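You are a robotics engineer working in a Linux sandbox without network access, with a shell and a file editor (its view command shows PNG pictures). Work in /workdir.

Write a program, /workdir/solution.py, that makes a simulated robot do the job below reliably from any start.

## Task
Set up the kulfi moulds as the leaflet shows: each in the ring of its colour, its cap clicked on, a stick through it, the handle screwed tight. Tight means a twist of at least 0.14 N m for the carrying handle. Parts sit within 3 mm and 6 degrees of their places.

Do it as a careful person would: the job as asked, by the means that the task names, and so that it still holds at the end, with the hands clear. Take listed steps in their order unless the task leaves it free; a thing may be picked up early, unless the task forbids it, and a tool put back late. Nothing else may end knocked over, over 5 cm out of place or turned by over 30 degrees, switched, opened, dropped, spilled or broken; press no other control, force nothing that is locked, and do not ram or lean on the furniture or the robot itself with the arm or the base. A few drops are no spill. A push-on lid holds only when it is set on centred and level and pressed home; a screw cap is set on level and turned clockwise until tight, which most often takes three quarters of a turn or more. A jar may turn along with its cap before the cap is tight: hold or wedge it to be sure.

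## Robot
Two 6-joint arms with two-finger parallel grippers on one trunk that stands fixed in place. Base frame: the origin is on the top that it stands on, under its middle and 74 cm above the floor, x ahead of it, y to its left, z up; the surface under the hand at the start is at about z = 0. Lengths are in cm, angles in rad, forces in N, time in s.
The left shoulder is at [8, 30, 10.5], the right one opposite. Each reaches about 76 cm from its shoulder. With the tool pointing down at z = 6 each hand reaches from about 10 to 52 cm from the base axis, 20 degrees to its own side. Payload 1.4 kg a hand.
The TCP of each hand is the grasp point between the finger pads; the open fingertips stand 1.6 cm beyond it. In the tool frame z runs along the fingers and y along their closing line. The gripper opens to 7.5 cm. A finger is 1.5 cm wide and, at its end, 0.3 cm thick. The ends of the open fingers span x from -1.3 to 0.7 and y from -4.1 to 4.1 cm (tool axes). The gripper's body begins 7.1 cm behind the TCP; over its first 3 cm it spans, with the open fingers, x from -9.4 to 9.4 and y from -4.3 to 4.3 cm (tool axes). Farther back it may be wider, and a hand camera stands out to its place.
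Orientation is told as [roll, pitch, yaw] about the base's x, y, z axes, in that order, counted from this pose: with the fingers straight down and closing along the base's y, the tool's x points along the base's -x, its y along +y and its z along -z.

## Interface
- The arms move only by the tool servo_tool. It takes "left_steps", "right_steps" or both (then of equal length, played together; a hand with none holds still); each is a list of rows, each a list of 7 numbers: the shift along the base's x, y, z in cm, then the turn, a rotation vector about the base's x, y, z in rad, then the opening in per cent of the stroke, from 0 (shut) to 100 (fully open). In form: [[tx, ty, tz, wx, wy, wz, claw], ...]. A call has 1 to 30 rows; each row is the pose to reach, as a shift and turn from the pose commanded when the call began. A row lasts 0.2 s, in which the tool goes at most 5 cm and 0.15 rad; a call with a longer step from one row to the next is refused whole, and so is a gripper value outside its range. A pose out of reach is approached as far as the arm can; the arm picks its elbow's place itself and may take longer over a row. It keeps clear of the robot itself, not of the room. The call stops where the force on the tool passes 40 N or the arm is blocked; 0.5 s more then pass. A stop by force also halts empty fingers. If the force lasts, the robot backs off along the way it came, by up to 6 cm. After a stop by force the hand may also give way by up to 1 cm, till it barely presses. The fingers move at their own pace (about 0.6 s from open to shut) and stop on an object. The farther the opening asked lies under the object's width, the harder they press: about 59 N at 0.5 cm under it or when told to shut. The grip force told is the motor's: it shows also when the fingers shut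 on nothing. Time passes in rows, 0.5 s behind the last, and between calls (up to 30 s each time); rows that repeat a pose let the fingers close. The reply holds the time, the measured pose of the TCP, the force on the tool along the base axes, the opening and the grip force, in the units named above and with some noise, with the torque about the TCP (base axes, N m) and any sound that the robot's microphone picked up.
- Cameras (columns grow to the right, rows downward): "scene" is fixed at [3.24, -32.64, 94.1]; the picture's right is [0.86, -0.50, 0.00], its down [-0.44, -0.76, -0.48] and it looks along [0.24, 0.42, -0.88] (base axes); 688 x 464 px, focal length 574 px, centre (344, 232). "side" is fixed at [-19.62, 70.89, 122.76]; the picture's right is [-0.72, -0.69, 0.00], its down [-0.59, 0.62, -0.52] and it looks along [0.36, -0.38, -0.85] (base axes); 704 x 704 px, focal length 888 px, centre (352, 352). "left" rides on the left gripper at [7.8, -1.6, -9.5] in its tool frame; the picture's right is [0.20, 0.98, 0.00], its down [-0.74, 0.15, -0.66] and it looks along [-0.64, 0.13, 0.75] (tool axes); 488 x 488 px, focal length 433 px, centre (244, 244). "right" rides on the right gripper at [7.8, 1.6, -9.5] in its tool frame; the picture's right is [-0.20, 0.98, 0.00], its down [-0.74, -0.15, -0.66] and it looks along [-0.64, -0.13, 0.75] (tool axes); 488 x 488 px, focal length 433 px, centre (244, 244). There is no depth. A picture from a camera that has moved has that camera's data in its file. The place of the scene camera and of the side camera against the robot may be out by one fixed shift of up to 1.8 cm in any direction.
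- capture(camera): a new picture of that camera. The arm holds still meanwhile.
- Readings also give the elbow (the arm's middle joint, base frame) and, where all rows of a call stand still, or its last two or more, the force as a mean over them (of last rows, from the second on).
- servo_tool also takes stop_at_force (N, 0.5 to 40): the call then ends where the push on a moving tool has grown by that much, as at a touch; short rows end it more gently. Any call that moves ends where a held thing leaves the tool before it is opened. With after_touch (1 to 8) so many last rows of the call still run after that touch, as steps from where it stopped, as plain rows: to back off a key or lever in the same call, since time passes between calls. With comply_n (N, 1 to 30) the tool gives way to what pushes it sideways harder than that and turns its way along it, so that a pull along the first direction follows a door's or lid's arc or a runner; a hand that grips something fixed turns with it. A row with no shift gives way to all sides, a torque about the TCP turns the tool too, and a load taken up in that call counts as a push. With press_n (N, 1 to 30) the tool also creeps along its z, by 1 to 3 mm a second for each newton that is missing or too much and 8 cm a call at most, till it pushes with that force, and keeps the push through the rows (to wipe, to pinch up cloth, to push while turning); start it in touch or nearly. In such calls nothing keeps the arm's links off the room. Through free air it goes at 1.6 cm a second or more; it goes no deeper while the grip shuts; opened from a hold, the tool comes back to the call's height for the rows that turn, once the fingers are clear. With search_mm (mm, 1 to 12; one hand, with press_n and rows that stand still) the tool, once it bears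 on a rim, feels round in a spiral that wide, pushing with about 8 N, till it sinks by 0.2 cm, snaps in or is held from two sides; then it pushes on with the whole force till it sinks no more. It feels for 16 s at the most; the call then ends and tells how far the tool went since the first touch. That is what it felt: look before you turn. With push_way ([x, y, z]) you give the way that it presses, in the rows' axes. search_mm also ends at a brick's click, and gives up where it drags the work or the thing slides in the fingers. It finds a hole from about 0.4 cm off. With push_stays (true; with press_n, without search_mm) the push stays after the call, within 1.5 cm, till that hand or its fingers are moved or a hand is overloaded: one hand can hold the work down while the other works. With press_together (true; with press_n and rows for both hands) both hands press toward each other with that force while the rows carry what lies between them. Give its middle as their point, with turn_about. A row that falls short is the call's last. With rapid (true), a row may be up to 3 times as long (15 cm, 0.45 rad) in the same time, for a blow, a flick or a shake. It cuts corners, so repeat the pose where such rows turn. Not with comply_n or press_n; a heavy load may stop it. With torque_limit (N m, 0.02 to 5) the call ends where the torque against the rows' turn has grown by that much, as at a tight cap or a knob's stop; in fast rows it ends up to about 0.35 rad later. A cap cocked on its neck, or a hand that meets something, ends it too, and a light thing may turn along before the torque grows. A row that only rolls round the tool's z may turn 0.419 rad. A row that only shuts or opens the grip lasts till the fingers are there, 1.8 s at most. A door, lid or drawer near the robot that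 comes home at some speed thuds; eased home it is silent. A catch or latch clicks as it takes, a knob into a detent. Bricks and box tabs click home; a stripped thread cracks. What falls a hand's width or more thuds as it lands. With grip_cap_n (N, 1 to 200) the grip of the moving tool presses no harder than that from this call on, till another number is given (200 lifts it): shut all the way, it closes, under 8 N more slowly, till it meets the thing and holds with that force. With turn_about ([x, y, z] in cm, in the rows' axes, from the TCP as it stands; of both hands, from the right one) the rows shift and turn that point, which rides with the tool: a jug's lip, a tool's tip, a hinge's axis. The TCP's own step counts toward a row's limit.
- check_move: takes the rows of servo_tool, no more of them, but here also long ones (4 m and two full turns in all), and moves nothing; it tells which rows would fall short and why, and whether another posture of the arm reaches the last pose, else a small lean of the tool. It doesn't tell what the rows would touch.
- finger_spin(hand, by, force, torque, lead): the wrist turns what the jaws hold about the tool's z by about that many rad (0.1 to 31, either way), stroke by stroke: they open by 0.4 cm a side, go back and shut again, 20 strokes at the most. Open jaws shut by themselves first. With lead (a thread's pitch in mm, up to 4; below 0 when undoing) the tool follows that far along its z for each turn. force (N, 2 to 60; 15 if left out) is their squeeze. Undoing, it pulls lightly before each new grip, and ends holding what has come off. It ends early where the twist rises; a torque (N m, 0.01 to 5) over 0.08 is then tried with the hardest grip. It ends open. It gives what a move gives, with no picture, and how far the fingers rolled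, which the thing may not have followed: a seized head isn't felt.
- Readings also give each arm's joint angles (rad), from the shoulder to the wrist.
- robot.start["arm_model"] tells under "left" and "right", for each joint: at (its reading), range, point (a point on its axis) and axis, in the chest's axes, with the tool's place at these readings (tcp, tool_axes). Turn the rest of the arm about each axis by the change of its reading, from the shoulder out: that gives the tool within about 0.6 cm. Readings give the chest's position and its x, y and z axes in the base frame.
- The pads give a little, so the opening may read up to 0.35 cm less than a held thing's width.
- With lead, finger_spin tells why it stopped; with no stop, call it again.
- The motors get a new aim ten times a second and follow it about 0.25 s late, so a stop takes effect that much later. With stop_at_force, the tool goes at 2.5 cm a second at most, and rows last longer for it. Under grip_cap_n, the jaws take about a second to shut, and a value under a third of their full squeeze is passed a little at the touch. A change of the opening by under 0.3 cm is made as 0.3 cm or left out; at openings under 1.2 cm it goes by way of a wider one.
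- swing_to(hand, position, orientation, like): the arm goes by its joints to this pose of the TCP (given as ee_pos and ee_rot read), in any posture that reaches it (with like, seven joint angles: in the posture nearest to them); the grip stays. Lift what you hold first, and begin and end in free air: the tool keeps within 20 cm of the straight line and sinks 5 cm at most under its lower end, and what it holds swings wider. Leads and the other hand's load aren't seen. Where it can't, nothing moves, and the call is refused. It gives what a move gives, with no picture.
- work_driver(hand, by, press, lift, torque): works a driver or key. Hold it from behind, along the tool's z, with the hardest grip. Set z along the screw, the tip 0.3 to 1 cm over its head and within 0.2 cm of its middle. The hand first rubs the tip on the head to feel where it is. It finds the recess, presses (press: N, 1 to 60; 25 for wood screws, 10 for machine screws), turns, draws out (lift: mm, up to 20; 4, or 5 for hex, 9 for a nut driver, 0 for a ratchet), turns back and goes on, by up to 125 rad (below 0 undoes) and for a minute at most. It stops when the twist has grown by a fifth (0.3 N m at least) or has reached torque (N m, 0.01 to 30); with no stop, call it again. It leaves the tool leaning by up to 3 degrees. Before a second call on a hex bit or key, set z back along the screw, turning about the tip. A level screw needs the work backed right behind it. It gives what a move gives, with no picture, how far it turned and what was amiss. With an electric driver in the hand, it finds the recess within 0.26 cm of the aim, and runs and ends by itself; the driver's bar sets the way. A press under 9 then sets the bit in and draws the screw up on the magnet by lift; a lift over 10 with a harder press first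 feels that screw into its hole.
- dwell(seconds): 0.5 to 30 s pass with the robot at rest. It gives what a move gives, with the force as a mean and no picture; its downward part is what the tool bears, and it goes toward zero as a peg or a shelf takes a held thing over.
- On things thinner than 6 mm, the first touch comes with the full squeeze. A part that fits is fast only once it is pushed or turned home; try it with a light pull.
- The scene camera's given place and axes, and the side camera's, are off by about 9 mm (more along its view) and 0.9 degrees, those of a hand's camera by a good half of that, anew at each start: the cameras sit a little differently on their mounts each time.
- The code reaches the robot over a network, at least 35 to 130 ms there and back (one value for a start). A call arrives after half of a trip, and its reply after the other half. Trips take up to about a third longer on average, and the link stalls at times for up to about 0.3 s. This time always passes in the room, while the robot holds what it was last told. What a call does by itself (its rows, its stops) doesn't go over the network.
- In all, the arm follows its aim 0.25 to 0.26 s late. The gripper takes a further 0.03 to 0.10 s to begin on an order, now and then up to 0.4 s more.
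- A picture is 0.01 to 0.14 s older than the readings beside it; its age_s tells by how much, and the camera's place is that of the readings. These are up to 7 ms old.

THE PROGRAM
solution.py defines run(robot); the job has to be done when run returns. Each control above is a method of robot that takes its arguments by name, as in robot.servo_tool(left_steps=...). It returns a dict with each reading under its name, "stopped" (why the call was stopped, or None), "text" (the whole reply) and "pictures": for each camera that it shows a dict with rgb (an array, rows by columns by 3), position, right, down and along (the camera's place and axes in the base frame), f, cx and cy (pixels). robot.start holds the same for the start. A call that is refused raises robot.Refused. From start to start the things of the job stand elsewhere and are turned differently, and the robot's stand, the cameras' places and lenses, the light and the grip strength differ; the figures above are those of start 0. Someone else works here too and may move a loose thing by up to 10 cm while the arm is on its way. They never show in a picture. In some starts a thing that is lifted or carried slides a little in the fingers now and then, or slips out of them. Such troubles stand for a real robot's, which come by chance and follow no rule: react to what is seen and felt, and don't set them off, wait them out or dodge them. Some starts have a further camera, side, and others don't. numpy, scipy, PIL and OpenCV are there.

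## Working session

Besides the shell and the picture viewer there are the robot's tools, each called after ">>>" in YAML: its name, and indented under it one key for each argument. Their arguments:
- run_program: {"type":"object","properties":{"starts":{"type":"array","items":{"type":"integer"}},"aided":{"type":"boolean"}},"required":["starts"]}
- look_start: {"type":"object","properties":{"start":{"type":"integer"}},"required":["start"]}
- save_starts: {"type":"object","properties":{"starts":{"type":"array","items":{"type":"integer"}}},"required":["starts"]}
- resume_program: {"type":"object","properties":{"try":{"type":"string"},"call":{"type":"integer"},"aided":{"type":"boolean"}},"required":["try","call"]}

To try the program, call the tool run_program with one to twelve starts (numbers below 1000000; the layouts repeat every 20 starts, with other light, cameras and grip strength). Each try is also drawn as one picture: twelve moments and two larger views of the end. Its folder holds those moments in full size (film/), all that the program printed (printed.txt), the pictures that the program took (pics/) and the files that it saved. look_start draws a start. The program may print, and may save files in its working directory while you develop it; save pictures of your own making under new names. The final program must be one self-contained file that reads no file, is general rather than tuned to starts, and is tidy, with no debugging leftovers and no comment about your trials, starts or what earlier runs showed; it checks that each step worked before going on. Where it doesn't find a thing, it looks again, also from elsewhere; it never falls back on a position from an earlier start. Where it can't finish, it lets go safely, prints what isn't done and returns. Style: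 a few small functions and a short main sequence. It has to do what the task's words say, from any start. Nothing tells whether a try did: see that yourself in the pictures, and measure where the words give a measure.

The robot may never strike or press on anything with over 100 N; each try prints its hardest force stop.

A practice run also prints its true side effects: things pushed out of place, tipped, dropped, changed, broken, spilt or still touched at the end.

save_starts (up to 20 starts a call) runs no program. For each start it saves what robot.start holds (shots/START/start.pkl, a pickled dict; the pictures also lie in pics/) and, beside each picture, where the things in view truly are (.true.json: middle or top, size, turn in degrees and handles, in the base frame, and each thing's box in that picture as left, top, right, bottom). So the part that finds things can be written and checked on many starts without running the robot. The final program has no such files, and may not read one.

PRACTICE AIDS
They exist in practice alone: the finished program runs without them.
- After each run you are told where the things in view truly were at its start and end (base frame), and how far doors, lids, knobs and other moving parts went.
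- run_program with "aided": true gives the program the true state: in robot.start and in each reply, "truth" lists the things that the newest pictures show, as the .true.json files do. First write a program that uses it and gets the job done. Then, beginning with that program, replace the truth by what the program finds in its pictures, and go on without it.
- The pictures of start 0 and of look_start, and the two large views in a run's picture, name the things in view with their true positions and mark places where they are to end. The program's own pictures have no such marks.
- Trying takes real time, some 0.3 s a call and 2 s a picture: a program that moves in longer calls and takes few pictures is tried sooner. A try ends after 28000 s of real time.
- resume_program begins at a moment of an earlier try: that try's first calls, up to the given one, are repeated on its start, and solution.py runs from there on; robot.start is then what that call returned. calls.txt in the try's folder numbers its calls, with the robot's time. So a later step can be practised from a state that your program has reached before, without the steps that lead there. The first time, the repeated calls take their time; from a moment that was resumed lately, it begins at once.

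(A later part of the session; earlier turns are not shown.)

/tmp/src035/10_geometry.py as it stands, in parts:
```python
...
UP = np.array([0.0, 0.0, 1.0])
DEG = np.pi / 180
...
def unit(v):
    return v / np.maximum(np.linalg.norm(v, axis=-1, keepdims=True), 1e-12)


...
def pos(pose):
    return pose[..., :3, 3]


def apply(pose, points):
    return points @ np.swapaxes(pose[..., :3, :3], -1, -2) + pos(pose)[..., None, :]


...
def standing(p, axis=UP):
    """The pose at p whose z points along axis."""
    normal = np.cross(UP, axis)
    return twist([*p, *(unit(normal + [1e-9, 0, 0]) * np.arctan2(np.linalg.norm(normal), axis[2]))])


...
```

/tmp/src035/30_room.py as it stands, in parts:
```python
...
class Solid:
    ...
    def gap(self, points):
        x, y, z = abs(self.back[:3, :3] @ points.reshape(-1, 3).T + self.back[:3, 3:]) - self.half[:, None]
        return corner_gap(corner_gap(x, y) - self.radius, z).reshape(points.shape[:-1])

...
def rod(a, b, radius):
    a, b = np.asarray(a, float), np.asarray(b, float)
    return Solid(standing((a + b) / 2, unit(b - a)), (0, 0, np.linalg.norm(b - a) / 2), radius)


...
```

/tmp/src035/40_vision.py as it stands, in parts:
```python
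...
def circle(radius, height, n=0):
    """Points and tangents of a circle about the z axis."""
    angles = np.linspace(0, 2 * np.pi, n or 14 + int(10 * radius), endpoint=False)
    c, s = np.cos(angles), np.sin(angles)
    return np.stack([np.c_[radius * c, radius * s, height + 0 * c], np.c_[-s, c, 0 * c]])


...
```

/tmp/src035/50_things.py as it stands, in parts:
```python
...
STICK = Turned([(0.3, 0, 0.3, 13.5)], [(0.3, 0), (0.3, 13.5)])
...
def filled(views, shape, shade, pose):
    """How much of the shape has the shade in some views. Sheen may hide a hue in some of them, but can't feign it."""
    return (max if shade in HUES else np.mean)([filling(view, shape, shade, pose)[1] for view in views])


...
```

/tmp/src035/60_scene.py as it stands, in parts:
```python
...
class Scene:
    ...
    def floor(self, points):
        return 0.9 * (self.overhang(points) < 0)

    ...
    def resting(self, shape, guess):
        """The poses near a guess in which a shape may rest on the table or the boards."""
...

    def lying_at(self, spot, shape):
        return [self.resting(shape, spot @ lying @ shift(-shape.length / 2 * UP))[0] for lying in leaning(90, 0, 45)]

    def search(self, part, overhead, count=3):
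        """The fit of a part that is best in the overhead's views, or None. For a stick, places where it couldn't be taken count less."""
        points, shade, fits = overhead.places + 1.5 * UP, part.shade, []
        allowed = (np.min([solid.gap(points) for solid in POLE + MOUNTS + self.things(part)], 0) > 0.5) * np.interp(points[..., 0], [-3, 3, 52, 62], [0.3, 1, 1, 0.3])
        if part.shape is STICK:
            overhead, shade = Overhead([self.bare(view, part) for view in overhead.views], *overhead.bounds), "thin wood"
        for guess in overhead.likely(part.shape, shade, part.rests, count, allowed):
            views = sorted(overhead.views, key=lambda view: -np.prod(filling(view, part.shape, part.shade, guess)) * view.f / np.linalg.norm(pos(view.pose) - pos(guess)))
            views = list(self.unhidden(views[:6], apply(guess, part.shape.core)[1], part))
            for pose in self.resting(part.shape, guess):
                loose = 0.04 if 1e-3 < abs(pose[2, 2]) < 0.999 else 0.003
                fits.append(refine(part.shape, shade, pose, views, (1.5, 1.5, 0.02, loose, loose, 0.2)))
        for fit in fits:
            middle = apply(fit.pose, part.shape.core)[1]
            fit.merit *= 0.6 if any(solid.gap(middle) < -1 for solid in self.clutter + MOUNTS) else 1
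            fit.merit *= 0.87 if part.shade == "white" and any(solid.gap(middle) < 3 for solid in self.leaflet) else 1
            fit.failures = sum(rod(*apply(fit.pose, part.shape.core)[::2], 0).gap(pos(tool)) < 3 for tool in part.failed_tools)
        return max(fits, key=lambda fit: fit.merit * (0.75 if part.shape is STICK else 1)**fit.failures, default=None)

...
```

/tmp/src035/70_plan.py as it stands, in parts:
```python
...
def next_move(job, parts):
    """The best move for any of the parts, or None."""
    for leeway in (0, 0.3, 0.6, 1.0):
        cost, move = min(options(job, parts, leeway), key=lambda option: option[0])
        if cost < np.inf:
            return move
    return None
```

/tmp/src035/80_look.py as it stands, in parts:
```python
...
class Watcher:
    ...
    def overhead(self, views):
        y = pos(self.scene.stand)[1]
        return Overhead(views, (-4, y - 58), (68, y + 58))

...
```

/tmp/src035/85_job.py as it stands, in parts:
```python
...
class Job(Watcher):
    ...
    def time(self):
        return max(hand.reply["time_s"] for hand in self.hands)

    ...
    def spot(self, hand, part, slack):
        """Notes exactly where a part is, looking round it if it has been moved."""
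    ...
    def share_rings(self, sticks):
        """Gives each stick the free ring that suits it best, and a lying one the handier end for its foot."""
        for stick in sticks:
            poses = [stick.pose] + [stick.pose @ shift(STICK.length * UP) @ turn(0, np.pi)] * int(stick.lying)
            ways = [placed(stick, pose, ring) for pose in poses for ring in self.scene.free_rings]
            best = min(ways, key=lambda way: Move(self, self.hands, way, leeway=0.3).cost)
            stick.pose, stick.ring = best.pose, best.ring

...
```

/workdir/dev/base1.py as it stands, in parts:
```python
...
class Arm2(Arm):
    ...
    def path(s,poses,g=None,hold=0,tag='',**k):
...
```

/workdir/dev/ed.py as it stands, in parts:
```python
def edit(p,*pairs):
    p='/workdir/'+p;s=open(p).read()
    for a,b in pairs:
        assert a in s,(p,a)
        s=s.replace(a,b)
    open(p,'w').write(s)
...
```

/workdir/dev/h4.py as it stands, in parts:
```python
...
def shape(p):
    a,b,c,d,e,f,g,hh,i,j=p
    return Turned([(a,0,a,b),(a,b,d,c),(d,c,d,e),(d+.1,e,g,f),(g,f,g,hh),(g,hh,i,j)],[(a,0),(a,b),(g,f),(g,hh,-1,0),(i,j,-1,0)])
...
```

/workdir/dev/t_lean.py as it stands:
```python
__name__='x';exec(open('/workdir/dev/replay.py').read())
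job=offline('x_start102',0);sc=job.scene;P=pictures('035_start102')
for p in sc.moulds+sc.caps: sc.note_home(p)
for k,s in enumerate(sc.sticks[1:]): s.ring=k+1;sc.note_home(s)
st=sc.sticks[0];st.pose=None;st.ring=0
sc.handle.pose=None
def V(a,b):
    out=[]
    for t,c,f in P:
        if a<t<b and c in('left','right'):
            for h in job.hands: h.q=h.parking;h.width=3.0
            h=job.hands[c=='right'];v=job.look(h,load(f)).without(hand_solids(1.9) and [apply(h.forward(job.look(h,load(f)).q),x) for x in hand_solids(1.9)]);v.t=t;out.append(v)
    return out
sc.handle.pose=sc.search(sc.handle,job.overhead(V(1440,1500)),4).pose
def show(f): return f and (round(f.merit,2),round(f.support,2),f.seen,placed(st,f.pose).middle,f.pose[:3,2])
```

```bash
cd /workdir; cat src/70_plan.py; sed -n 1,278p src/80_look.py
```

```text
# ---------------------------------------------------------------- planning grips

SPINS = headings(10)
HOVER = 2.5     # how high over its seat a part waits to be lined up


def squared(pose):
    """The pose of a round thing, spun so that its y axis is level if it leans."""
    x, y, z = pose[:3, 2]
    return pose if z > 0.995 else shift(pos(pose)) @ turn(2, np.arctan2(y, x)) @ turn(1, np.arccos(z))


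def clamped(held):
    """A part's pose in the tool frame once the pads have centred and squared it."""
    point = pos(inv(held)) * UP
    return shift(pos(held @ shift(point)) * [1, 0, 1]) @ turn(1, np.arctan2(held[..., 0, 2], held[..., 2, 2])) @ shift(-point)


def rate(room, tools, offsets, opening, leeway):
    """What it costs to work at each tool pose and at its offsets: tight room, joints near their limits, jaws off level.

    Plans are made with as little leeway as will do, and carried out with some more.
    """
    q = room.arm.inverse(shift(offsets) @ tools)
    slant, spare = abs(tools[..., 2, 1]), joint_room(q).min(0)
    able, costs = (spare > 0.06 - 0.1 * leeway) & (slant < 0.42 + 0.2 * leeway), np.full(spare.shape, np.inf)
    if able.any():
        gaps, (_, _, elbow, _, yaw, roll) = room.gaps(q[:, able], opening).min(0), q[0, able].T
        tight = 0.4 * (2 - gaps).clip(0)**2 + 10 * (0.15 - gaps).clip(0)
        costs[able] = (np.where(gaps.min(-1) > 0.15 - leeway, tight.sum(-1), np.inf) + 5 * slant[able]
                       + 30 * (0.25 - spare[able]).clip(0)**2 + 0.6 * yaw**2 + 0.4 * roll**2 + 45 * (1.05 - elbow).clip(0)**2)
    return costs


def tilt(tools):
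    return np.arccos(-tools[..., 2, 2].clip(-1, 1)) / DEG


def likeness(tools, tool):
    return 1 - np.tanh(3 * np.linalg.norm(rotvec(tools @ inv(tool)), axis=-1))


def rate_takes(room, part, grips, leeway):
    """Tool poses, by grip and spin, to take a part, and their costs."""
    tools = squared(part.pose) @ SPINS @ grips[:, None]
    way = part.approach(tools)
    costs = rate(room, tools, np.array([0 * way, way / 2, way, 0 * way + part.lift * UP]), part.opening, leeway)
    costs += sum(3 * likeness(tools, tool)**0.3 for tool in part.failed_tools)
    return tools, costs + (0.04 * abs(tilt(grips) - part.best_tilt) + 6 * abs(grips[:, 2, 1]))[:, None]


def rate_puts(room, part, grips, goal, depth, leeway):
    """Tool poses, by grip and spin, to put a part at goal from by depth higher up, and their costs."""
    tools = squared(goal) @ SPINS @ grips[:, None]
    return tools, rate(room, tools, np.outer([0, 0.5, 1], (depth + HOVER) * UP)[:, None, None], part.widths[1] + 1.3, leeway)


def awkwardness(job, hand, part):
    """What speaks against a hand for taking a part home: its failed goes there, and too little room for the other hand to watch."""
    own, other = (np.linalg.norm(pos(job.scene.home(part.ring, 10) - arm.base)) for arm in (hand, job.other(hand)))
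    return 3 * job.setbacks[hand, type(part), part.ring] + part.thin * (max(28 - other, 0) + 0.15 * (min(own, 35) - 27))


class Move:
    """The cheapest way for one of some hands to take a part to a goal: its home, or a place on the table."""

    def __init__(self, job, hands, part, goal=None, leeway=0, under_way=False):
        self.part, self.goal, self.leeway, self.cost, grips = part, goal, leeway, np.inf, part.grips(goal)
        for hand in hands:
            room = job.room(hand)
            room.solids += job.scene.stacks(part) if goal is None else []
            tools, takes = rate_takes(room, part, grips, leeway)
            takes += (0.7 * (tilt(grips) - part.most_tilt).clip(0)[:, None] if goal is None else 0) - 2 * under_way * likeness(tools, hand.pose)
            able = np.flatnonzero(takes.min(1) < np.inf)
            if len(able):
                _, puts = rate_puts(job.room(hand, part), part, inv(clamped(inv(grips[able]))), *self.ending(job.scene), leeway)
                if part is job.scene.handle and goal is None:
                    puts = np.max([np.roll(puts, k, 1) for k in range(-3, 4)], 0)     # it takes room to turn
                costs = takes[able].min(1) + puts.min(1) + (awkwardness(job, hand, part) if goal is None else 0)
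                if costs.min() < self.cost:
                    grip = able[costs.argmin()]
                    self.cost, self.hand, self.tool = costs.min(), hand, tools[grip, takes[grip].argmin()]

    def ending(self, scene):
        """Where the part is let go, and how deep it goes in to get there."""
        part = self.part
        return (scene.home(part.ring, part.seat), part.entry - part.seat) if self.goal is None else (self.goal, 1.0)


def hemmed_in(job, part):
    """Whether the filled stand would leave no good way to take a part."""
    rooms = [Room(hand, job.room(hand).solids + job.scene.stacks(part)) for hand in job.hands]
    return part.pose is not None and min(rate_takes(room, part, part.grips(None), 0)[1].min() for room in rooms) > 9


def staging_places(job, part, count=10):
    """Free places on the table that suit both the hand nearest to a part and the one nearest to its home."""
    spots, room = job.scene.free_spots(part)
    costs = 0.5 * (9 - room).clip(0) + np.where(room < 4.5, np.inf, 0)
    for end in (part.middle, pos(job.scene.home(part.ring, 0))):
        base = min((pos(hand.base) for hand in job.hands), key=lambda p: np.linalg.norm(p - end))
        costs += (np.linalg.norm(pos(spots) - base, axis=1) - 33)**2 / 60 + np.linalg.norm(pos(spots) - end, axis=1) / 25
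    while count and costs.min() < np.inf:
        spot, count = spots[costs.argmin()], count - 1
        costs[np.linalg.norm(pos(spots) - pos(spot), axis=1) < 5] = np.inf
        yield spot


def placed(part, pose, ring=None):
    """A stand-in for a part that lies elsewhere or is meant for another ring."""
    part = copy.copy(part)
    part.pose, part.ring = pose, part.ring if ring is None else ring
    return part


def options(job, parts, leeway):
    """Moves that take one of the parts home, or else to where it can be taken home from, each with what it costs in all."""
    def plan(part, goal=None):
        return Move(job, job.hands, part, goal, leeway)

    found = [(move.cost - 6, move) for move in map(plan, parts)]
    for part in parts if min(cost for cost, _ in found) > 3 and not parts[0].done else []:
        spots = list(staging_places(job, part))
        moves = [plan(part, spot) for spot in spots if not part.thin]
        found += [(move.cost / 2 + plan(placed(part, move.goal)).cost, move) for move in moves if move.cost < np.inf]
        if (part.lying or part.thin) and min(cost for cost, _ in found) > 15:
            for spot, move in ((spot, plan(part, lying)) for spot in spots[:3] for lying in job.scene.lying_at(spot, part.shape)):
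                if move.cost < np.inf:
                    turned = placed(part, move.goal)
                    found.append((5 + move.cost / 2 + min(plan(turned).cost, np.inf if part.thin else plan(turned, spot).cost), move))
    return found


def next_move(job, parts):
    """The best move for any of the parts, or None."""
    for leeway in (0, 0.3, 0.6, 1.0):
        cost, move = min(options(job, parts, leeway), key=lambda option: option[0])
        if cost < np.inf:
            return move
    return None


# ---------------------------------------------------------------- looking round

# Until the table has been looked at, the arms keep above all that may stand on it and in front of where the leaflet may lean.
UNSEEN = [Solid(shift([30, 0, 0]), (200, 200, 15)), Solid(shift([38, 0, 0]) @ turn(1, LEAFLET_LEAN) @ shift([30, 0, 0]), (30, 200, 200))]
RANDOM = np.random.default_rng(0)
POSTURES = RANDOM.uniform([-1.9, -1.1, 0.5, -0.3, -1.3, -1.9], [1.9, 1.2, 2.6, 1.45, 1.3, 1.9], (10, 1400, 6))
PARKINGS = np.array([[1.4, 0.05, 0.95, 1.4, 0, 0], [1.4, -0.4, 1.3, 1.4, 0, 0]])     # of the left arm: wide, and drawn in
ELBOW_ROOM = 76     # how far the arms may go to the left of the stand
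CLOSE_UPS = np.array([turn(2, heading * DEG) @ turn(1, (90 + dip) * DEG) @ turn(2, (90 + spin) * DEG) @ shift([0, 0.2 * distance, -distance])
                      for heading, dip, spin, distance in grid(np.arange(0, 360, 12), [5, 15, 25, 35, 45, 55], [-60, -40, -20, 0, 20, 40, 60], [22, 26, 31, 37, 44])])


class Hand(Arm):
    """An arm with its camera, the postures that it looks from, and what it holds (held is that part's pose in the tool frame)."""

    def __init__(self, robot, side):
        super().__init__(robot, side)
        self.camera, self.part, self.held = HandCamera(self), None, None
        self.parking, self.lookouts = PARKINGS[0] * [1 if side == "left" else -1, 1, 1, 1, 1, 1], None

    @property
    def load(self):
        return NO_BALLS if self.part is None else carried(self.held, self.part.balls)

    def check_grip(self):
        low, high = self.part.widths
        if not low < self.width < high:
            raise Failed(f"the {self.side} hand hasn't got the {self.part}")

    def foot(self, frame):
        """Where in a frame the foot of the held part is."""
        return pos(inv(frame) @ self.pose @ self.held)

    def holding(self, frame, height):
        """The tool pose, turned no more than need be, that has the held part at a height on a frame's axis."""
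        now = inv(frame) @ self.pose @ self.held
        return frame @ shift(height * UP) @ inv(standing(pos(now), now[:3, 2])) @ now @ inv(self.held)

    def over(self, seat, height):
        """The tool pose that has the held part by height over its entry, on the arc along which the shoulder lowers it in."""
        return self.arc(self.holding(seat, self.part.entry - 0.25), pos(self.held), height + 0.25)

    def sight(self, points):
        """How well each point is seen from each lookout, from 0 to 1, and the way from it to the camera."""
        cameras, points = np.float32(self.forward(self.lookouts) @ self.camera.mount), np.float32(points)
        local = apply(inv(cameras), points)
        across, down = np.moveaxis(local[..., :2] / np.maximum(local[..., 2:], 1), -1, 0)
        open_view = (abs(across) < 0.5) & (down > -0.5) & ((down < -0.14) | ((abs(across) < 0.23) & (down < 0.45)))
        return open_view * ((72 - np.linalg.norm(local, axis=-1)) / 27).clip(0, 1), pos(cameras)[:, None] - points

    def sight_from_above(self, points):
        sight, ways = self.sight(points)
        return sight * ((unit(ways)[..., 2] - 0.4) / 0.4).clip(0, 1), ways[:, 0]


class Watcher:
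    """The two hands and the fixed cameras, and the scene as they have seen it."""

    def __init__(self, robot):
        self.robot, self.scene = robot, Scene()
        self.hands = [Hand(robot, "left"), Hand(robot, "right")]
        self.corrections = {name: np.eye(4) for name in ("scene", "side") if name in robot.start["pictures"]}
        self.bound(58)

    def bound(self, y):
        """Keeps the arms to the right of y, where there may be a wall, and picks their postures for parking and looking to suit."""
        self.wall = Solid(shift([30, y + 10, 0]), (200, 10, 200))
        self.hands[0].parking = PARKINGS[int(y < 72)]
        for hand in self.hands:
            hand.lookouts = np.vstack([q[self.room(hand).gaps(q, FULL_OPENING).min(-1) > 3.5] for q in POSTURES])

    def other(self, hand):
        return self.hands[hand is self.hands[0]]

    def room(self, hand, *but, now=False):
        """What a hand has to keep clear of, now or once the other is parked."""
        known, other = UNSEEN + POLE if self.scene.spots is None else self.scene.solids(*but), self.other(hand)
        return Room(hand, known + [self.wall] + arm_solids(other, other.q if now else other.parking))

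    def move(self, hand, q, within=0.01, margins=(2.5, 1.3)):
        """Takes a hand through free air to joint angles q, by the widest of the margins that leaves a way."""
        if abs(hand.q - q).max() > within:
            room = self.room(hand, hand.part, now=True)
            for stops in filter(None, (room.route(q, hand.load, hand.lookouts, margin) for margin in margins)):
                return hand.swing(stops)
            raise Failed("no clear way for the arm")

    def park(self, hand):
        """Takes a hand out of the way, lifting it first if it is hemmed in."""
        try:
            self.move(hand, hand.parking, 0.15)
        except Failed:
            hand.line(shift(4 * UP) @ hand.pose, 1.0)
            self.move(hand, hand.parking, 0.15)

    def travel(self, hand, q):
        self.park(self.other(hand))
        self.move(hand, q)

    def look(self, hand, picture=None):
        picture = picture or self.robot.capture(camera=hand.side)["pictures"][hand.side]
        view = hand.camera.view(picture, hand.width)
        other = self.other(hand)
        robot = POLE + arm_solids(hand, view.q)[:3] + arm_solids(other, other.q)[:-1]
        return view.without([solid.corners for solid in robot]).without([apply(other.pose, finger) for finger in hand_solids(other.width)], 8)

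    def look_from(self, hand, q):
        self.travel(hand, q)
        return self.without_loads(self.look(hand))

    def without_loads(self, view):
        return view.without([solid.corners for hand in self.hands if hand.part for solid in hand.part.shape.solids(hand.pose @ hand.held)])

    def vantage(self, hand, tool, point):
        """The joint angles nearest to a tool pose at which the camera has a point well in sight, and not behind a held cap."""
        steps = grid([0, 2, 4, 6, 9, 12], [0, 2, 4, 6], [0, 10, 20, 30, 40])
        ahead = unit((tool @ hand.camera.mount)[:3, 2] * [1, 1, 0])
        tools = shift(steps[:, 1:2] * UP - steps[:, :1] * ahead) @ tool @ turn(1, steps[:, 2] * DEG)
        q, (across, down, along) = hand.inverse(tools), apply(inv(tools @ hand.camera.mount), point[None])[:, 0].T
        gaps = self.room(hand, hand.part).gaps(q, hand.width, hand.load).min(-1)
        costs = steps @ [1, 1, 0.25] + 200 * (-0.42 - down / along).clip(0) + 200 * (abs(across) / along - 0.35).clip(0)
        costs += 80 * (down / along + 0.26).clip(0) * isinstance(hand.part, Cap)
        return q[np.where((joint_room(q) > 0.05) & (gaps >= min(gaps[0], 1.5)), costs, 1e3 + costs[0] + steps.sum(1)).argmin()]

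    def watch(self, hand, point, *across):
        """Brings the other hand to where its camera has a clear, near view of a point by this one's fingers, square to some directions."""
        other, cameras = self.other(hand), shift(point) @ CLOSE_UPS
        other.opening = FULL_OPENING
        q = np.vstack([other.inverse(cameras @ inv(other.camera.mount)), other.lookouts[other.sight(point[None] - 3 * UP)[0][:, 0] * other.sight(point[None] + 5 * UP)[0][:, 0] > 0.9]])
        ways = pos(other.forward(q) @ other.camera.mount) - point
        askew = (unit(ways) @ np.transpose(across))**2
        costs = (4 * askew + 12 * askew**4).sum(1) + np.linalg.norm(ways, axis=1) / 15 + 0.15 * abs(q - other.q).sum(1) + 0.3 * (q[:, 4:]**2).sum(1)
        costs[len(cameras):] += 1.5
        best = np.argsort(np.where(joint_room(q) > 0.05, costs, np.inf))[:1000]
        gaps = self.room(other, now=True).gaps(q[best], FULL_OPENING).min(-1)
        rays = point + unit(ways[best])[:, None] * np.arange(3, 16, 0.5)[:, None]
        hidden = 1 - np.min([solid.gap(rays).min(1) for solid in self.scene.things(hand.part)], 0).clip(0, 1.2)
        able = (joint_room(q[best]) > 0.05) & (gaps > 1.5)
        for k in best[able][np.argsort((costs[best] + 3 * hidden + 1.5 * (3.2 - gaps).clip(0))[able])[:20:3]]:
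            with suppress(Failed):
                return self.move(other, q[k], margins=[2.5])
        raise Failed(f"the {other.side} hand can't get a view of the {hand.part}")

    def fixed_views(self):
        """Views from the fixed cameras, with the hands out of the way."""
        self.travel(self.hands[0], self.hands[0].parking)
        robot, views = POLE + [solid for hand in self.hands for solid in arm_solids(hand, hand.q)], {}
        for name, correction in self.corrections.items():
            picture = self.robot.capture(camera=name)["pictures"][name]
            views[name] = View(picture, correction @ camera_pose(picture)).without([solid.corners for solid in robot])
            views[name].grey = table_grey(views[name])
        return views

    def scan(self, points, need, most):
        """Yields views of some points, up to so many a hand, each time from the lookout that shows most of what is still needed."""
        sights = {hand: hand.sight_from_above(points) for hand in self.hands}
        suited = np.argmax([np.sort(sight, 0)[-8:].sum(0) + 0.01 * sight.sum(0) for sight, _ in sights.values()], 0)
        for hand in sorted(self.hands, key=lambda hand: abs(hand.q - hand.parking).max() < 0.15):
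            sight, eyes = sights[hand]
            own, fresh = need * (suited == self.hands.index(hand)), RANDOM.uniform(0.7, 1, len(eyes))
            enough = 0.015 * (need**2).sum()
            for _ in range(most):
                gains = (np.minimum(sight, own) * own).sum(1) * fresh
                if gains.max() <= enough:
                    break
                best = (gains / (6 + abs(hand.lookouts - hand.q).sum(1))).argmax()
                view = self.look_from(hand, hand.lookouts[best])
                own = (own - sight[best] * sample(view.free, view.pixels(points)).clip(0.3)).clip(0)
                fresh *= (np.linalg.norm(eyes - eyes[best], axis=1) / 12).clip(0, 1)
                yield view

    def spot_stand(self, view, low=(0, -50), high=(60, 50)):
        """The stand's fit in a view, or None."""
        guess, score = Overhead([view], low, high).stand(self.scene.tops)
        fit = self.scene.fit_stand(view, guess) if score > 1.3 else None
        return fit if fit and fit.support > 0.65 - 0.035 * sum(mould.done for mould in self.scene.moulds) and fit.seen > 120 else None

    def spot_stand_askew(self, view):
        """The stand's fit in a view from an uncalibrated hand, which is turned toward the stand's known place if need be."""
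        low, high = pos(self.scene.stand) - 22, pos(self.scene.stand) + 22
        for _ in range(3):
            fit = self.spot_stand(view, low, high)
            if fit:
                return fit
            ways = (unit(pos(stand - view.pose) + 5 * UP) for stand in (Overhead([view], low, high).stand(self.scene.tops)[0], self.scene.stand))
            view.pose = nudged(view.pose, [0, 0, 0, *np.cross(*ways)])
        return None

    def locate_stand(self):
        """Finds the stand roughly, with a fixed camera or else with the hands'."""
        points = grid(np.arange(20, 48, 4.0), np.arange(-36, 37, 4.0), [5])
        for views in (self.fixed_views().values(), self.scan(points, np.full(len(points), 2.0), 8)):
            for fit in filter(None, map(self.spot_stand, views)):
                return self.scene.move_stand(fit.pose)
        raise Failed("the stand is nowhere to be seen")

    def sight_stand(self, hand):
        """Looks at the stand in postures that differ as much as they can."""
        sight, variety, sightings = hand.sight_from_above(apply(self.scene.stand, 1.3 * RING_PLACES + 5 * UP))[0].mean(1), 2.5, []
        for _ in range(10):
            q = hand.lookouts[(sight**1.5 * variety * RANDOM.uniform(0.8, 1, len(sight))).argmax()]
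            variety = np.minimum(variety, np.linalg.norm((hand.lookouts - q) * [1, 1, 1, 1.5, 1.5, 1], axis=1))
            view = self.look_from(hand, q)
            sightings.append((view, self.spot_stand_askew(view)))
            if sum(fit is not None for _, fit in sightings) == 6:
                break
        return [(view, fit) for view, fit in sightings if fit]

    def calibrate(self, hand, anchored):
        """Calibrates a hand on the stand, which keeps its known place if anchored and not moved. Returns the views taken."""
        for _ in range(3):
            sightings = self.sight_stand(hand)
            if len(sightings) >= 4:
                stand, misfits = hand.camera.calibrate(sightings, level(sightings[-1][1].pose), 6)
                if anchored and np.linalg.norm(difference(stand, self.scene.stand) * [1, 1, 1, 0, 0, 30]) < 1.5:
                    stand, misfits = hand.camera.calibrate(sightings, self.scene.stand, 0.05)
                if np.sort(misfits)[-2] < 10 and misfits[-1] < 25:
                    self.scene.move_stand(stand)
                    return [self.look(hand, view.picture) for view, _ in sightings]
            self.locate_stand()
        raise Failed(f"the {hand.side} hand's camera can't be calibrated")

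    def get_ready(self):
        """Raises the hands, calibrates all cameras on the stand and maps the table."""
        for hand in self.hands:
            frame = shift(pos(hand.pose)) @ turn(2, hand.q[0])
            hand.line(frame @ shift([-1, 0, 11]) @ turn(1, -27 * DEG) @ inv(frame) @ hand.pose, 2.5)
        self.locate_stand()
        self.bound(pos(self.scene.stand)[1] + ELBOW_ROOM)
        first, second = sorted(self.hands, key=lambda hand: np.linalg.norm(pos(hand.base) - pos(self.scene.stand)))
        views = self.calibrate(first, False) + self.calibrate(second, True)
        views += self.scan(*self.unseen(views), 8)
        for name, view in self.fixed_views().items():
            fit = self.spot_stand(view)
            if fit:
                self.corrections[name] = self.scene.stand @ inv(fit.pose)
                view.pose = self.corrections[name] @ view.pose
                views.append(view)
        self.scene.map_fixtures(self.overhead(views))
        self.find(self.scene.moulds + self.scene.caps + [self.scene.handle], views)

    def overhead(self, views):
        y = pos(self.scene.stand)[1]
        return Overhead(views, (-4, y - 58), (68, y + 58))

    def unseen(self, views):
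        """Points of the table where parts may lie, and how many more good looks each needs."""
        overhead = self.overhead(views)
        points = overhead.places[::6, ::6] + 3 * UP
        looks = overhead.map("table", 3)[::6, ::6, 1] if views else 0 * points[..., 0]
        robot = POLE + [solid for hand in self.hands for solid in arm_solids(hand, hand.q)[:2]]
        open_ground = np.min([solid.gap(points - 2.8 * UP) for solid in robot + self.scene.things(*self.scene.parts)], 0) > 1
        wanted = open_ground & (abs(points[..., 0] - 28) < 27) & (abs(points[..., 1] - pos(self.scene.stand)[1]) < 50)
        return points[wanted], (1.5 - looks[wanted]).clip(0)

    def find_holder(self):
        middle = pos(self.scene.holder[0].pose) * [1, 1, 0] if self.scene.holder else pos(self.scene.stand) - [0, 26, 0]
        points = middle + grid([-6, 0, 6], [-9, 0, 9], [8])
        self.scene.map_holder(self.overhead(list(self.scan(points, np.full(len(points), 3.0), 5))))

    def find(self, parts, views, merits=(0.58, 0.52, 0.46, 0.42)):
        """Finds parts in some views, and takes more views for those that are missing or doubtful, asking less of each round."""
        for round_, least in enumerate(merits):
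            overhead, doubts = self.overhead(views), []
            for part in sorted(parts, key=lambda part: part.shade == "white"):
                fit = self.scene.search(part, overhead, (2 + round_) * (4 if part.shade == "white" else 2)) if views else None
                part.pose = fit.pose if fit and fit.merit > least else None
                doubts += [apply(fit.pose, part.shape.core)[1]] if fit and 0.25 < fit.merit <= least else []
            parts = [part for part in parts if part.pose is None]
            if not parts:
                return
            points, need = self.unseen(views)
            if len(doubts) < len(parts):
                views = views + list(self.scan(points, need + 0.3, 5))
            if doubts:
                views = views + list(self.scan(np.array(doubts), np.full(len(doubts), 1.8), 4))
```

```bash
cd /workdir; cat dev/ed.py; grep -n "def filling" -A14 src/*.py | cut -d- -f2- ; grep -n "^def refine" -A14 src/*.py| cut -d- -f2-; grep -n "def circle" -A6 src/*.py| cut -d- -f2-; grep -n "def standing" -A6 src/*.py| cut -d- -f2-; grep -n "def likely" -A25 src/*.py| cut -d- -f2-; sed -n 1,40p dev/replay.py; tail -25 runs/035_start102/printed.txt; cat mk.sh
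```

```text
def edit(p,*pairs):
    p='/workdir/'+p;s=open(p).read()
    for a,b in pairs:
        assert a in s,(p,a)
        s=s.replace(a,b)
    open(p,'w').write(s)
def between_(p,a,b,new):
    p='/workdir/'+p;s=open(p).read();i=s.index(a);j=s.index(b,i) if b else len(s);open(p,'w').write(s[:i]+new+s[j:])
src/50_things.py:107:def filling(view, shape, shade, pose):
108-    """How much of the shape is in sight, and how much of that has the shade."""
109-    uv = view.pixels(apply(pose, shape.flesh))
110-    free = sample(view.free, uv) * (sample(view.undazzled, uv) if shade in HUES else 1)
111-    return free.mean(), ((view.tint(shade, uv) * free).sum() + 0.2) / (free.sum() + 0.5)
112-
113-
114-def filled(views, shape, shade, pose):
115-    """How much of the shape has the shade in some views. Sheen may hide a hue in some of them, but can't feign it."""
116-    return (max if shade in HUES else np.mean)([filling(view, shape, shade, pose)[1] for view in views])
117-
118-
119-def refine(shape, shade, guess, views, slack, slip=1.5):
120-    """Fits a thing of one shade in the views that show it best. Its merit says how well it fits."""
121-    scales = [view.f / np.linalg.norm(pos(guess) - pos(view.pose)) for view in views]
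src/50_things.py:119:def refine(shape, shade, guess, views, slack, slip=1.5):
120-    """Fits a thing of one shade in the views that show it best. Its merit says how well it fits."""
121-    scales = [view.f / np.linalg.norm(pos(guess) - pos(view.pose)) for view in views]
122-    worth = [np.prod(filling(view, shape, shade, guess)) * scale for view, scale in zip(views, scales)]
123-    best = [k for k in np.argsort(worth)[::-1][:4] if worth[k] >= 0.3 * max(worth)]
124-    views, slip = [views[k] for k in best], slip if len(best) > 1 else 0.01
125-    reaches = np.round(max(scales[best[0]] / 13, 1) * np.array([12, 8, 5, 4]))
126-    rough = shade in SHADES and Fit(shape.silhouette, guess, [view.tinted(shade) for view in views], np.multiply(slack, [1, 1, 0.15, 0.2, 0.2, 1]), reaches, slip)
127-    fit = Fit(shape, guess, views, slack, (5, 4, 3, 2, 2), slip, rough.x if rough else None)
128-    fit.merit = fit.support * filled(views, shape, shade, fit.pose) * fit.seen / (fit.seen + 20)
129-    if shape is STICK:
130-        fit.merit *= 1.25
131-    if shape is HANDLE:
132-        fit.merit *= (0.6 + filled(views, KNOB, "black", fit.pose)) * fit.seen / (fit.seen + 60)
133-    return fit
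src/40_vision.py:131:def circle(radius, height, n=0):
132-    """Points and tangents of a circle about the z axis."""
133-    angles = np.linspace(0, 2 * np.pi, n or 14 + int(10 * radius), endpoint=False)
134-    c, s = np.cos(angles), np.sin(angles)
135-    return np.stack([np.c_[radius * c, radius * s, height + 0 * c], np.c_[-s, c, 0 * c]])
136-
137-
src/10_geometry.py:78:def standing(p, axis=UP):
79-    """The pose at p whose z points along axis."""
80-    normal = np.cross(UP, axis)
81-    return twist([*p, *(unit(normal + [1e-9, 0, 0]) * np.arctan2(np.linalg.norm(normal), axis[2]))])
82-
83-
84-def level(pose):
src/50_things.py:76:    def likely(self, shape, shade, rests, count=1, allowed=1):
77-        """The poses at which the shade best fills the shape and not its surroundings."""
78-        rests = np.array([shift(-apply(rest, shape.core).mean(0) * [1, 1, 0]) @ rest for rest in rests])
79-        scores, window = [], self.window(shape.size + 1.6)
80-        for rest in rests:
81-            heights = np.round(2 * apply(rest, shape.core)[:, 2]) / 2
82-            cuts = [(z, apply(inv(rest), window + z * UP)) for z in (heights if np.ptp(heights) > 2 else heights[len(heights) // 2:][:1])]
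83-            inner = self.share(shade, [(z, shape.inside(points, 0.1)) for z, points in cuts])
84-            inner += 0.7 * self.share("black", [(z, KNOB.inside(points, 0.1)) for z, points in cuts]) - 0.4 if shape is HANDLE else 0
85-            scores.append(inner - 0.8 * self.share(shade, [(z, shape.inside(points, 1.6) & ~shape.inside(points, 0.5)) for z, points in cuts]))
86-        scores, poses, alike = np.array(scores) * allowed, [], rests[:, :3, 2] @ rests[:, :3, 2].T > 0.85
87-        while len(poses) < count and scores.max() > 0.15:
88-            k, i, j = np.unravel_index(scores.argmax(), scores.shape)
89-            poses.append(shift(self.places[i, j]) @ rests[k])
90-            near = np.linalg.norm(self.places - self.places[i, j], axis=-1) < max(3, shape.size - 5)
91-            scores[:, near] *= 0.75 * ~alike[k, :, None]
92-        return poses
93-
94-    def stand(self, tops):
95-        """The stand's likeliest pose and its score, from the circles (height, inner radius, outer radius) in which each ring's colour shows."""
96-        radii, turns, scores = np.linalg.norm(self.window(5), axis=-1), headings(3), 0
97-        for shade, place, circles in zip(COLOURS, RING_PLACES, tops):
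98-            if shade in HUES:
99-                match = self.share(shade, [(z, (radii >= inner) & (radii < outer)) for z, inner, outer in circles])
100-                match -= self.share(shade, [(z, abs(radii - outer - 1.3) < 0.6) for z, _, outer in circles])
101-                steps = np.round(apply(turns, place[None])[:, 0, :2] / self.CELL).astype(int) + 14
import sys;sys.argv=['x']
exec(open('/workdir/dev/off.py').read())
import types
def pictures(R):
    caps=[l.split() for l in open(f'/workdir/runs/{R}/calls.txt') if 'capture' in l]
    fs=sorted(glob.glob(f'/workdir/runs/{R}/pics/*.png'),key=lambda f:int(f.split('/')[-1].split('_')[0]))[-len(caps):]
    return [(float(c[1]),f.split('_')[-1][:-4],f) for c,f in zip(caps,fs)]
def load(f):
    p=json.load(open(f[:-3]+'json'));p['rgb']=np.array(Image.open(f).convert('RGB'));return p
def rebuild(R,s,until):
    job=Job(types.SimpleNamespace(start=start(s)));P=pictures(R);sc=job.scene
    for h in job.hands: h.q=h.parking
    v=View(p:=load(P[0][2]),camera_pose(p));v.grey=table_grey(v);fit=job.spot_stand(v)
    if not fit: v=View(p:=load(P[1][2]),camera_pose(p));v.grey=table_grey(v);fit=job.spot_stand(v)
    sc.move_stand(fit.pose);job.bound(pos(sc.stand)[1]+ELBOW_ROOM)
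    for h in job.hands: h.q=h.parking
    for k,h in enumerate(job.hands):
        S=[]
        for t,cam,f in [x for x in P if x[1]==h.side][:10]:
            v=job.look(h,load(f));fit=job.spot_stand_askew(v)
            if fit: S.append((v,fit))
            if len(S)==6: break
        st,m=h.camera.calibrate(S,sc.stand if k else level(S[-1][1].pose),.05 if k else 6);sc.move_stand(st);print(h.side,pos(st),m.round(1))
    views=[job.look(job.hands[c=='right'],load(f)) for t,c,f in P if t<until and c in('left','right')]
    sc.map_fixtures(job.overhead(views));job.find(sc.moulds+sc.caps+[sc.handle],views,(.4,))
    return job
if __name__=='__main__' and not os.path.exists('/tmp/j102.pkl'):
    Job.scan=lambda *a:[]
    job=rebuild('035_start102',102,200);sc=job.scene
    so=lambda L:[(x.pose,x.half,x.radius,x.least) for x in L]
    st=dict(stand=sc.stand,boards=so(sc.boards),leaflet=so(sc.leaflet),holder=so(sc.holder),clutter=so(sc.clutter),spots=sc.spots,parts=[dict(pose=p.pose) for p in sc.parts],corr={},
        hands=[dict(base=h.base,offset=h.offset,q=h.q,aim=h.aim,opening=h.opening,width=h.width,held=None,part=None,mount=h.camera.mount,told=h.camera.told,grey=h.camera.grey,lookouts=h.lookouts) for h in job.hands],time=0,call=0,npic=0)
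    os.makedirs('/workdir/runs/x_start102',exist_ok=True);pickle.dump([st],open('/workdir/runs/x_start102/states.pkl','wb'));open('/tmp/j102.pkl','w')
    print([pos(b.pose) for b in sc.boards],[(str(p),p.pose is not None and p.middle) for p in sc.parts])
  622 s: the yellow cap is in its place
  659 s: the orange cap is in its place
  697 s: the pink cap is in its place
  806 s: the green cap is in its place
  879 s: the white cap is in its place
  963 s: the blue cap is in its place
 1026 s: the pink cap is set upright
 1120 s: the orange stick is in its place
 1186 s: the blue stick is in its place
 1253 s: the green stick is in its place
 1313 s: the white stick is in its place
 1385 s: the yellow stick is in its place
 1417 s: the left hand hasn't got the pink stick
 1417 s: mishap: the left hand hasn't got the pink stick
 1526 s: mishap: the pink stick can't be taken as planned
 1539 s: mishap: the pink stick isn't where it was
 1659 s: mishap: the pink stick can't be taken as planned
 1674 s: mishap: the pink stick isn't where it was
 1774 s: mishap: the pink stick isn't where it was
 2064 s: mishap: the pink stick doesn't lie about
 2159 s: mishap: the pink stick can't be taken as planned
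 2171 s: mishap: the pink stick isn't where it was
 2433 s: mishap: the pink stick doesn't lie about
 2441 s: stopped: not every stick could be put in its place
Not done: pink stick, handle
#!/bin/bash
cd /workdir; cat src/[1-8]*.py dev/xq.py "$@" > solution.py
```

```bash
cd /workdir; cat > /tmp/e1.py <<'EOF'
import sys; sys.path.insert(0,'/workdir/dev')
from ed import edit
edit('src/60_scene.py',
('''    def lying_at(self, spot, shape):''',
'''    def propped(self, guess):
        """The poses in which a stick may lean on the stand's rim, with its outer end where a guess has it."""
        middle, ends = pos(self.stand), apply(guess, np.outer([0, 1], STICK.length * UP)) * [1, 1, 0]
        foot = max(ends, key=lambda end: np.linalg.norm(end - middle))
        foot, rim = foot + (self.floor(foot[None]) + 0.3) * UP, circle(10, 5.45, 120)[0]
        ways = middle + rim - foot
        able = (abs(np.linalg.norm(ways, axis=1) - 10.5) < 3) & ((ways * rim)[:, :2].sum(1) < 0)
        return [standing(foot, unit(way)) for way in ways[able]]

    def lying_at(self, spot, shape):'''),
('''            for pose in self.resting(part.shape, guess):
''','''            propped = self.propped(guess) if part.shape is STICK else []
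            propped.sort(key=lambda pose: filled(views, STICK, shade, pose))
            for pose in self.resting(part.shape, guess) + propped[-1:]:
'''))
EOF
python3 /tmp/e1.py; head -12 dev/off.py; cat > /tmp/t2.py <<'EOF'
exec(open('/workdir/dev/t_lean.py').read())
print(pos(sc.stand),'truth middle (39.7,22.7,3.7) heading -130: dir',np.cos(-130*DEG)*.93,np.sin(-130*DEG)*.93)
for a,b in((1440,1506),(1440,1514),(1560,1630),(1560,1646),(1690,1752),(1690,1762)):
    t=time.process_time();vs=V(a,b);f=sc.search(st,job.overhead(vs),4);print(a,b,len(vs),show(f),round(time.process_time()-t,1))
EOF
time python3 /tmp/t2.py
```

```text
exec(open('/workdir/dev/l2.py').read())
def ev(*a): pass
def checkpoint(j): pass
def offline(run,k):
    S=pickle.load(open(f'/workdir/runs/{run}/states.pkl','rb'));st=S[k]
    job=Job.__new__(Job);sc=job.scene=Scene();job.corrections=st['corr'];job.missed=[];job.setbacks=Counter()
    sc.stand,sc.spots=st['stand'],st['spots']
    if 'fixtures' in st: st['leaflet'],st['holder']=st['fixtures'][:2],st['fixtures'][2:]
    for n in('boards','leaflet','holder','clutter'): setattr(sc,n,[Solid(*x) for x in st[n]])
    for p,d in zip(sc.parts,st['parts']): vars(p).update(d)
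    job.hands=[]
    for side,d,d0 in zip(('left','right'),st['hands'],S[0]['hands']):
[33.16 10.97  0.  ] truth middle (39.7,22.7,3.7) heading -130: dir -0.5977924770084816 -0.7124213321006496
1440 1506 14 (np.float64(0.47), np.float64(0.6), np.int64(85), array([39.86, 21.62,  0.68]), array([-0.6 , -0.8 , -0.08])) 3.7
1440 1514 15 (np.float64(0.57), np.float64(0.57), np.int64(118), array([39.56, 22.26,  3.66]), array([-0.61, -0.7 ,  0.36])) 3.8
1560 1630 14 (np.float64(0.56), np.float64(0.59), np.int64(104), array([39.44, 22.46,  4.14]), array([-0.62, -0.65,  0.44])) 2.8
1560 1646 16 (np.float64(0.56), np.float64(0.59), np.int64(104), array([39.44, 22.46,  4.14]), array([-0.62, -0.65,  0.44])) 3.4
1690 1752 14 (np.float64(0.55), np.float64(0.62), np.int64(84), array([39.8 , 22.48,  3.74]), array([-0.63, -0.68,  0.38])) 3.5
1690 1762 15 (np.float64(0.64), np.float64(0.65), np.int64(91), array([40.97, 21.45,  0.59]), array([-0.47, -0.87, -0.1 ])) 3.6
real	0m25.247s
user	0m25.055s
sys	0m0.354s
```

```bash
cd /workdir; cat > /tmp/e2.py <<'EOF'
import sys; sys.path.insert(0,'/workdir/dev')
from ed import edit
edit('src/60_scene.py',
('''            fit.merit *= 0.87 if part.shade == "white"''',
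'''            ends = apply(fit.pose, np.outer([0, 1], part.shape.length * UP))
            fit.merit *= 0.75 if part.shape is STICK and rod(pos(self.stand) - 5 * UP, pos(self.stand) + 4 * UP, 9).gap(ends).min() < 0 else 1
            fit.merit *= 0.87 if part.shade == "white"'''))
EOF
python3 /tmp/e2.py; cat >> /tmp/t2.py <<'EOF'
    st.pose=f.pose;st.failed_tools=()
    for h in job.hands: h.q=h.parking;h.width=h.opening=7.5
    job.share_rings([st]);m=next_move(job,[st]);print('   move',m and (round(m.cost,1),m.hand.side,pos(m.tool),m.leeway,m.goal is None,st.pose[:3,2]))
    keep=st.pose
    for v in V(1513,1540)[:3]+V(1640,1676)[-3:]:
        st.pose=keep;job.look=lambda h,v=v:v
        try: job.spot(job.hands[0],st,0.7);print('   spot',v.t,st.middle,st.pose[:3,2])
        except Failed as e: print('   spot',v.t,e)
        del job.look
    st.pose=None
EOF
time python3 /tmp/t2.py
```

```text
[33.16 10.97  0.  ] truth middle (39.7,22.7,3.7) heading -130: dir -0.5977924770084816 -0.7124213321006496
1440 1506 14 (np.float64(0.47), np.float64(0.5), np.int64(86), array([39.68, 22.55,  3.82]), array([-0.62, -0.68,  0.39])) 3.6
   move (np.float64(6.0), 'left', array([40.86, 23.85,  4.23]), 0, True, array([-0.62, -0.68,  0.39]))
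   spot 1513.7 [39.79 23.57  4.24] [-0.67 -0.61  0.41]
   spot 1526.2 [38.45 21.74  3.58] [-0.65 -0.62  0.43]
   spot 1538.8 the pink stick isn't where it was
   spot 1659.1 [39.44 22.18  3.22] [-0.68 -0.65  0.34]
   spot 1671.6 [39.99 22.94  2.8 ] [-0.69 -0.63  0.35]
   spot 1674.2 [39.75 22.94  2.75] [-0.69 -0.63  0.34]
1440 1514 15 (np.float64(0.57), np.float64(0.57), np.int64(118), array([39.56, 22.26,  3.66]), array([-0.61, -0.7 ,  0.36])) 3.4
   move (np.float64(5.9), 'left', array([40.71, 23.57,  4.11]), 0, True, array([-0.61, -0.7 ,  0.36]))
   spot 1513.7 [39.85 23.39  3.99] [-0.66 -0.64  0.38]
   spot 1526.2 [38.34 21.58  3.74] [-0.65 -0.62  0.43]
   spot 1538.8 the pink stick isn't where it was
   spot 1659.1 [39.19 21.93  3.29] [-0.68 -0.65  0.33]
   spot 1671.6 [39.93 22.88  2.85] [-0.69 -0.63  0.34]
   spot 1674.2 the pink stick isn't where it was
1560 1630 14 (np.float64(0.56), np.float64(0.59), np.int64(104), array([39.44, 22.46,  4.14]), array([-0.62, -0.65,  0.44])) 3.6
   move (np.float64(5.8), 'left', array([40.56, 23.63,  4.41]), 0, True, array([-0.62, -0.65,  0.44]))
   spot 1513.7 [39.85 23.56  4.15] [-0.66 -0.61  0.44]
   spot 1526.2 [39.24 22.32  3.49] [-0.65 -0.63  0.42]
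   spot 1538.8 the pink stick isn't where it was
   spot 1659.1 [39.21 21.96  3.34] [-0.67 -0.64  0.38]
   spot 1671.6 [39.67 22.66  2.88] [-0.67 -0.63  0.39]
   spot 1674.2 [39.25 22.51  2.92] [-0.69 -0.63  0.35]
1560 1646 16 (np.float64(0.56), np.float64(0.59), np.int64(104), array([39.44, 22.46,  4.14]), array([-0.62, -0.65,  0.44])) 4.1
   move (np.float64(5.8), 'left', array([40.56, 23.63,  4.41]), 0, True, array([-0.62, -0.65,  0.44]))
   spot 1513.7 [39.85 23.56  4.15] [-0.66 -0.61  0.44]
   spot 1526.2 [39.24 22.32  3.49] [-0.65 -0.63  0.42]
   spot 1538.8 the pink stick isn't where it was
   spot 1659.1 [39.21 21.96  3.34] [-0.67 -0.64  0.38]
   spot 1671.6 [39.67 22.66  2.88] [-0.67 -0.63  0.39]
   spot 1674.2 [39.25 22.51  2.92] [-0.69 -0.63  0.35]
1690 1752 14 (np.float64(0.55), np.float64(0.62), np.int64(84), array([39.8 , 22.48,  3.74]), array([-0.63, -0.68,  0.38])) 3.9
   move (np.float64(5.9), 'left', array([40.98, 23.77,  4.16]), 0, True, array([-0.63, -0.68,  0.38]))
   spot 1513.7 [39.8  23.51  4.17] [-0.67 -0.62  0.4 ]
   spot 1526.2 [38.99 22.49  2.61] [-0.7  -0.63  0.33]
   spot 1538.8 the pink stick isn't where it was
   spot 1659.1 [39.51 22.25  3.2 ] [-0.68 -0.65  0.34]
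   spot 1671.6 [39.61 22.61  2.88] [-0.68 -0.63  0.38]
   spot 1674.2 [39.43 22.71  2.71] [-0.7  -0.63  0.32]
1690 1762 15 (np.float64(0.56), np.float64(0.57), np.int64(124), array([39.79, 22.69,  3.57]), array([-0.64, -0.68,  0.35])) 3.3
   move (np.float64(6.4), 'left', array([40.98, 23.96,  4.04]), 0, True, array([-0.64, -0.68,  0.35]))
   spot 1513.7 [39.81 23.43  4.08] [-0.67 -0.64  0.39]
   spot 1526.2 [39.03 22.56  2.49] [-0.71 -0.63  0.32]
   spot 1538.8 the pink stick isn't where it was
   spot 1659.1 [39.65 22.37  3.09] [-0.69 -0.65  0.32]
   spot 1671.6 [39.96 22.92  2.79] [-0.69 -0.63  0.34]
   spot 1674.2 [39.91 23.12  2.57] [-0.71 -0.64  0.3 ]
real	0m47.358s
user	0m47.118s
sys	0m0.404s
```

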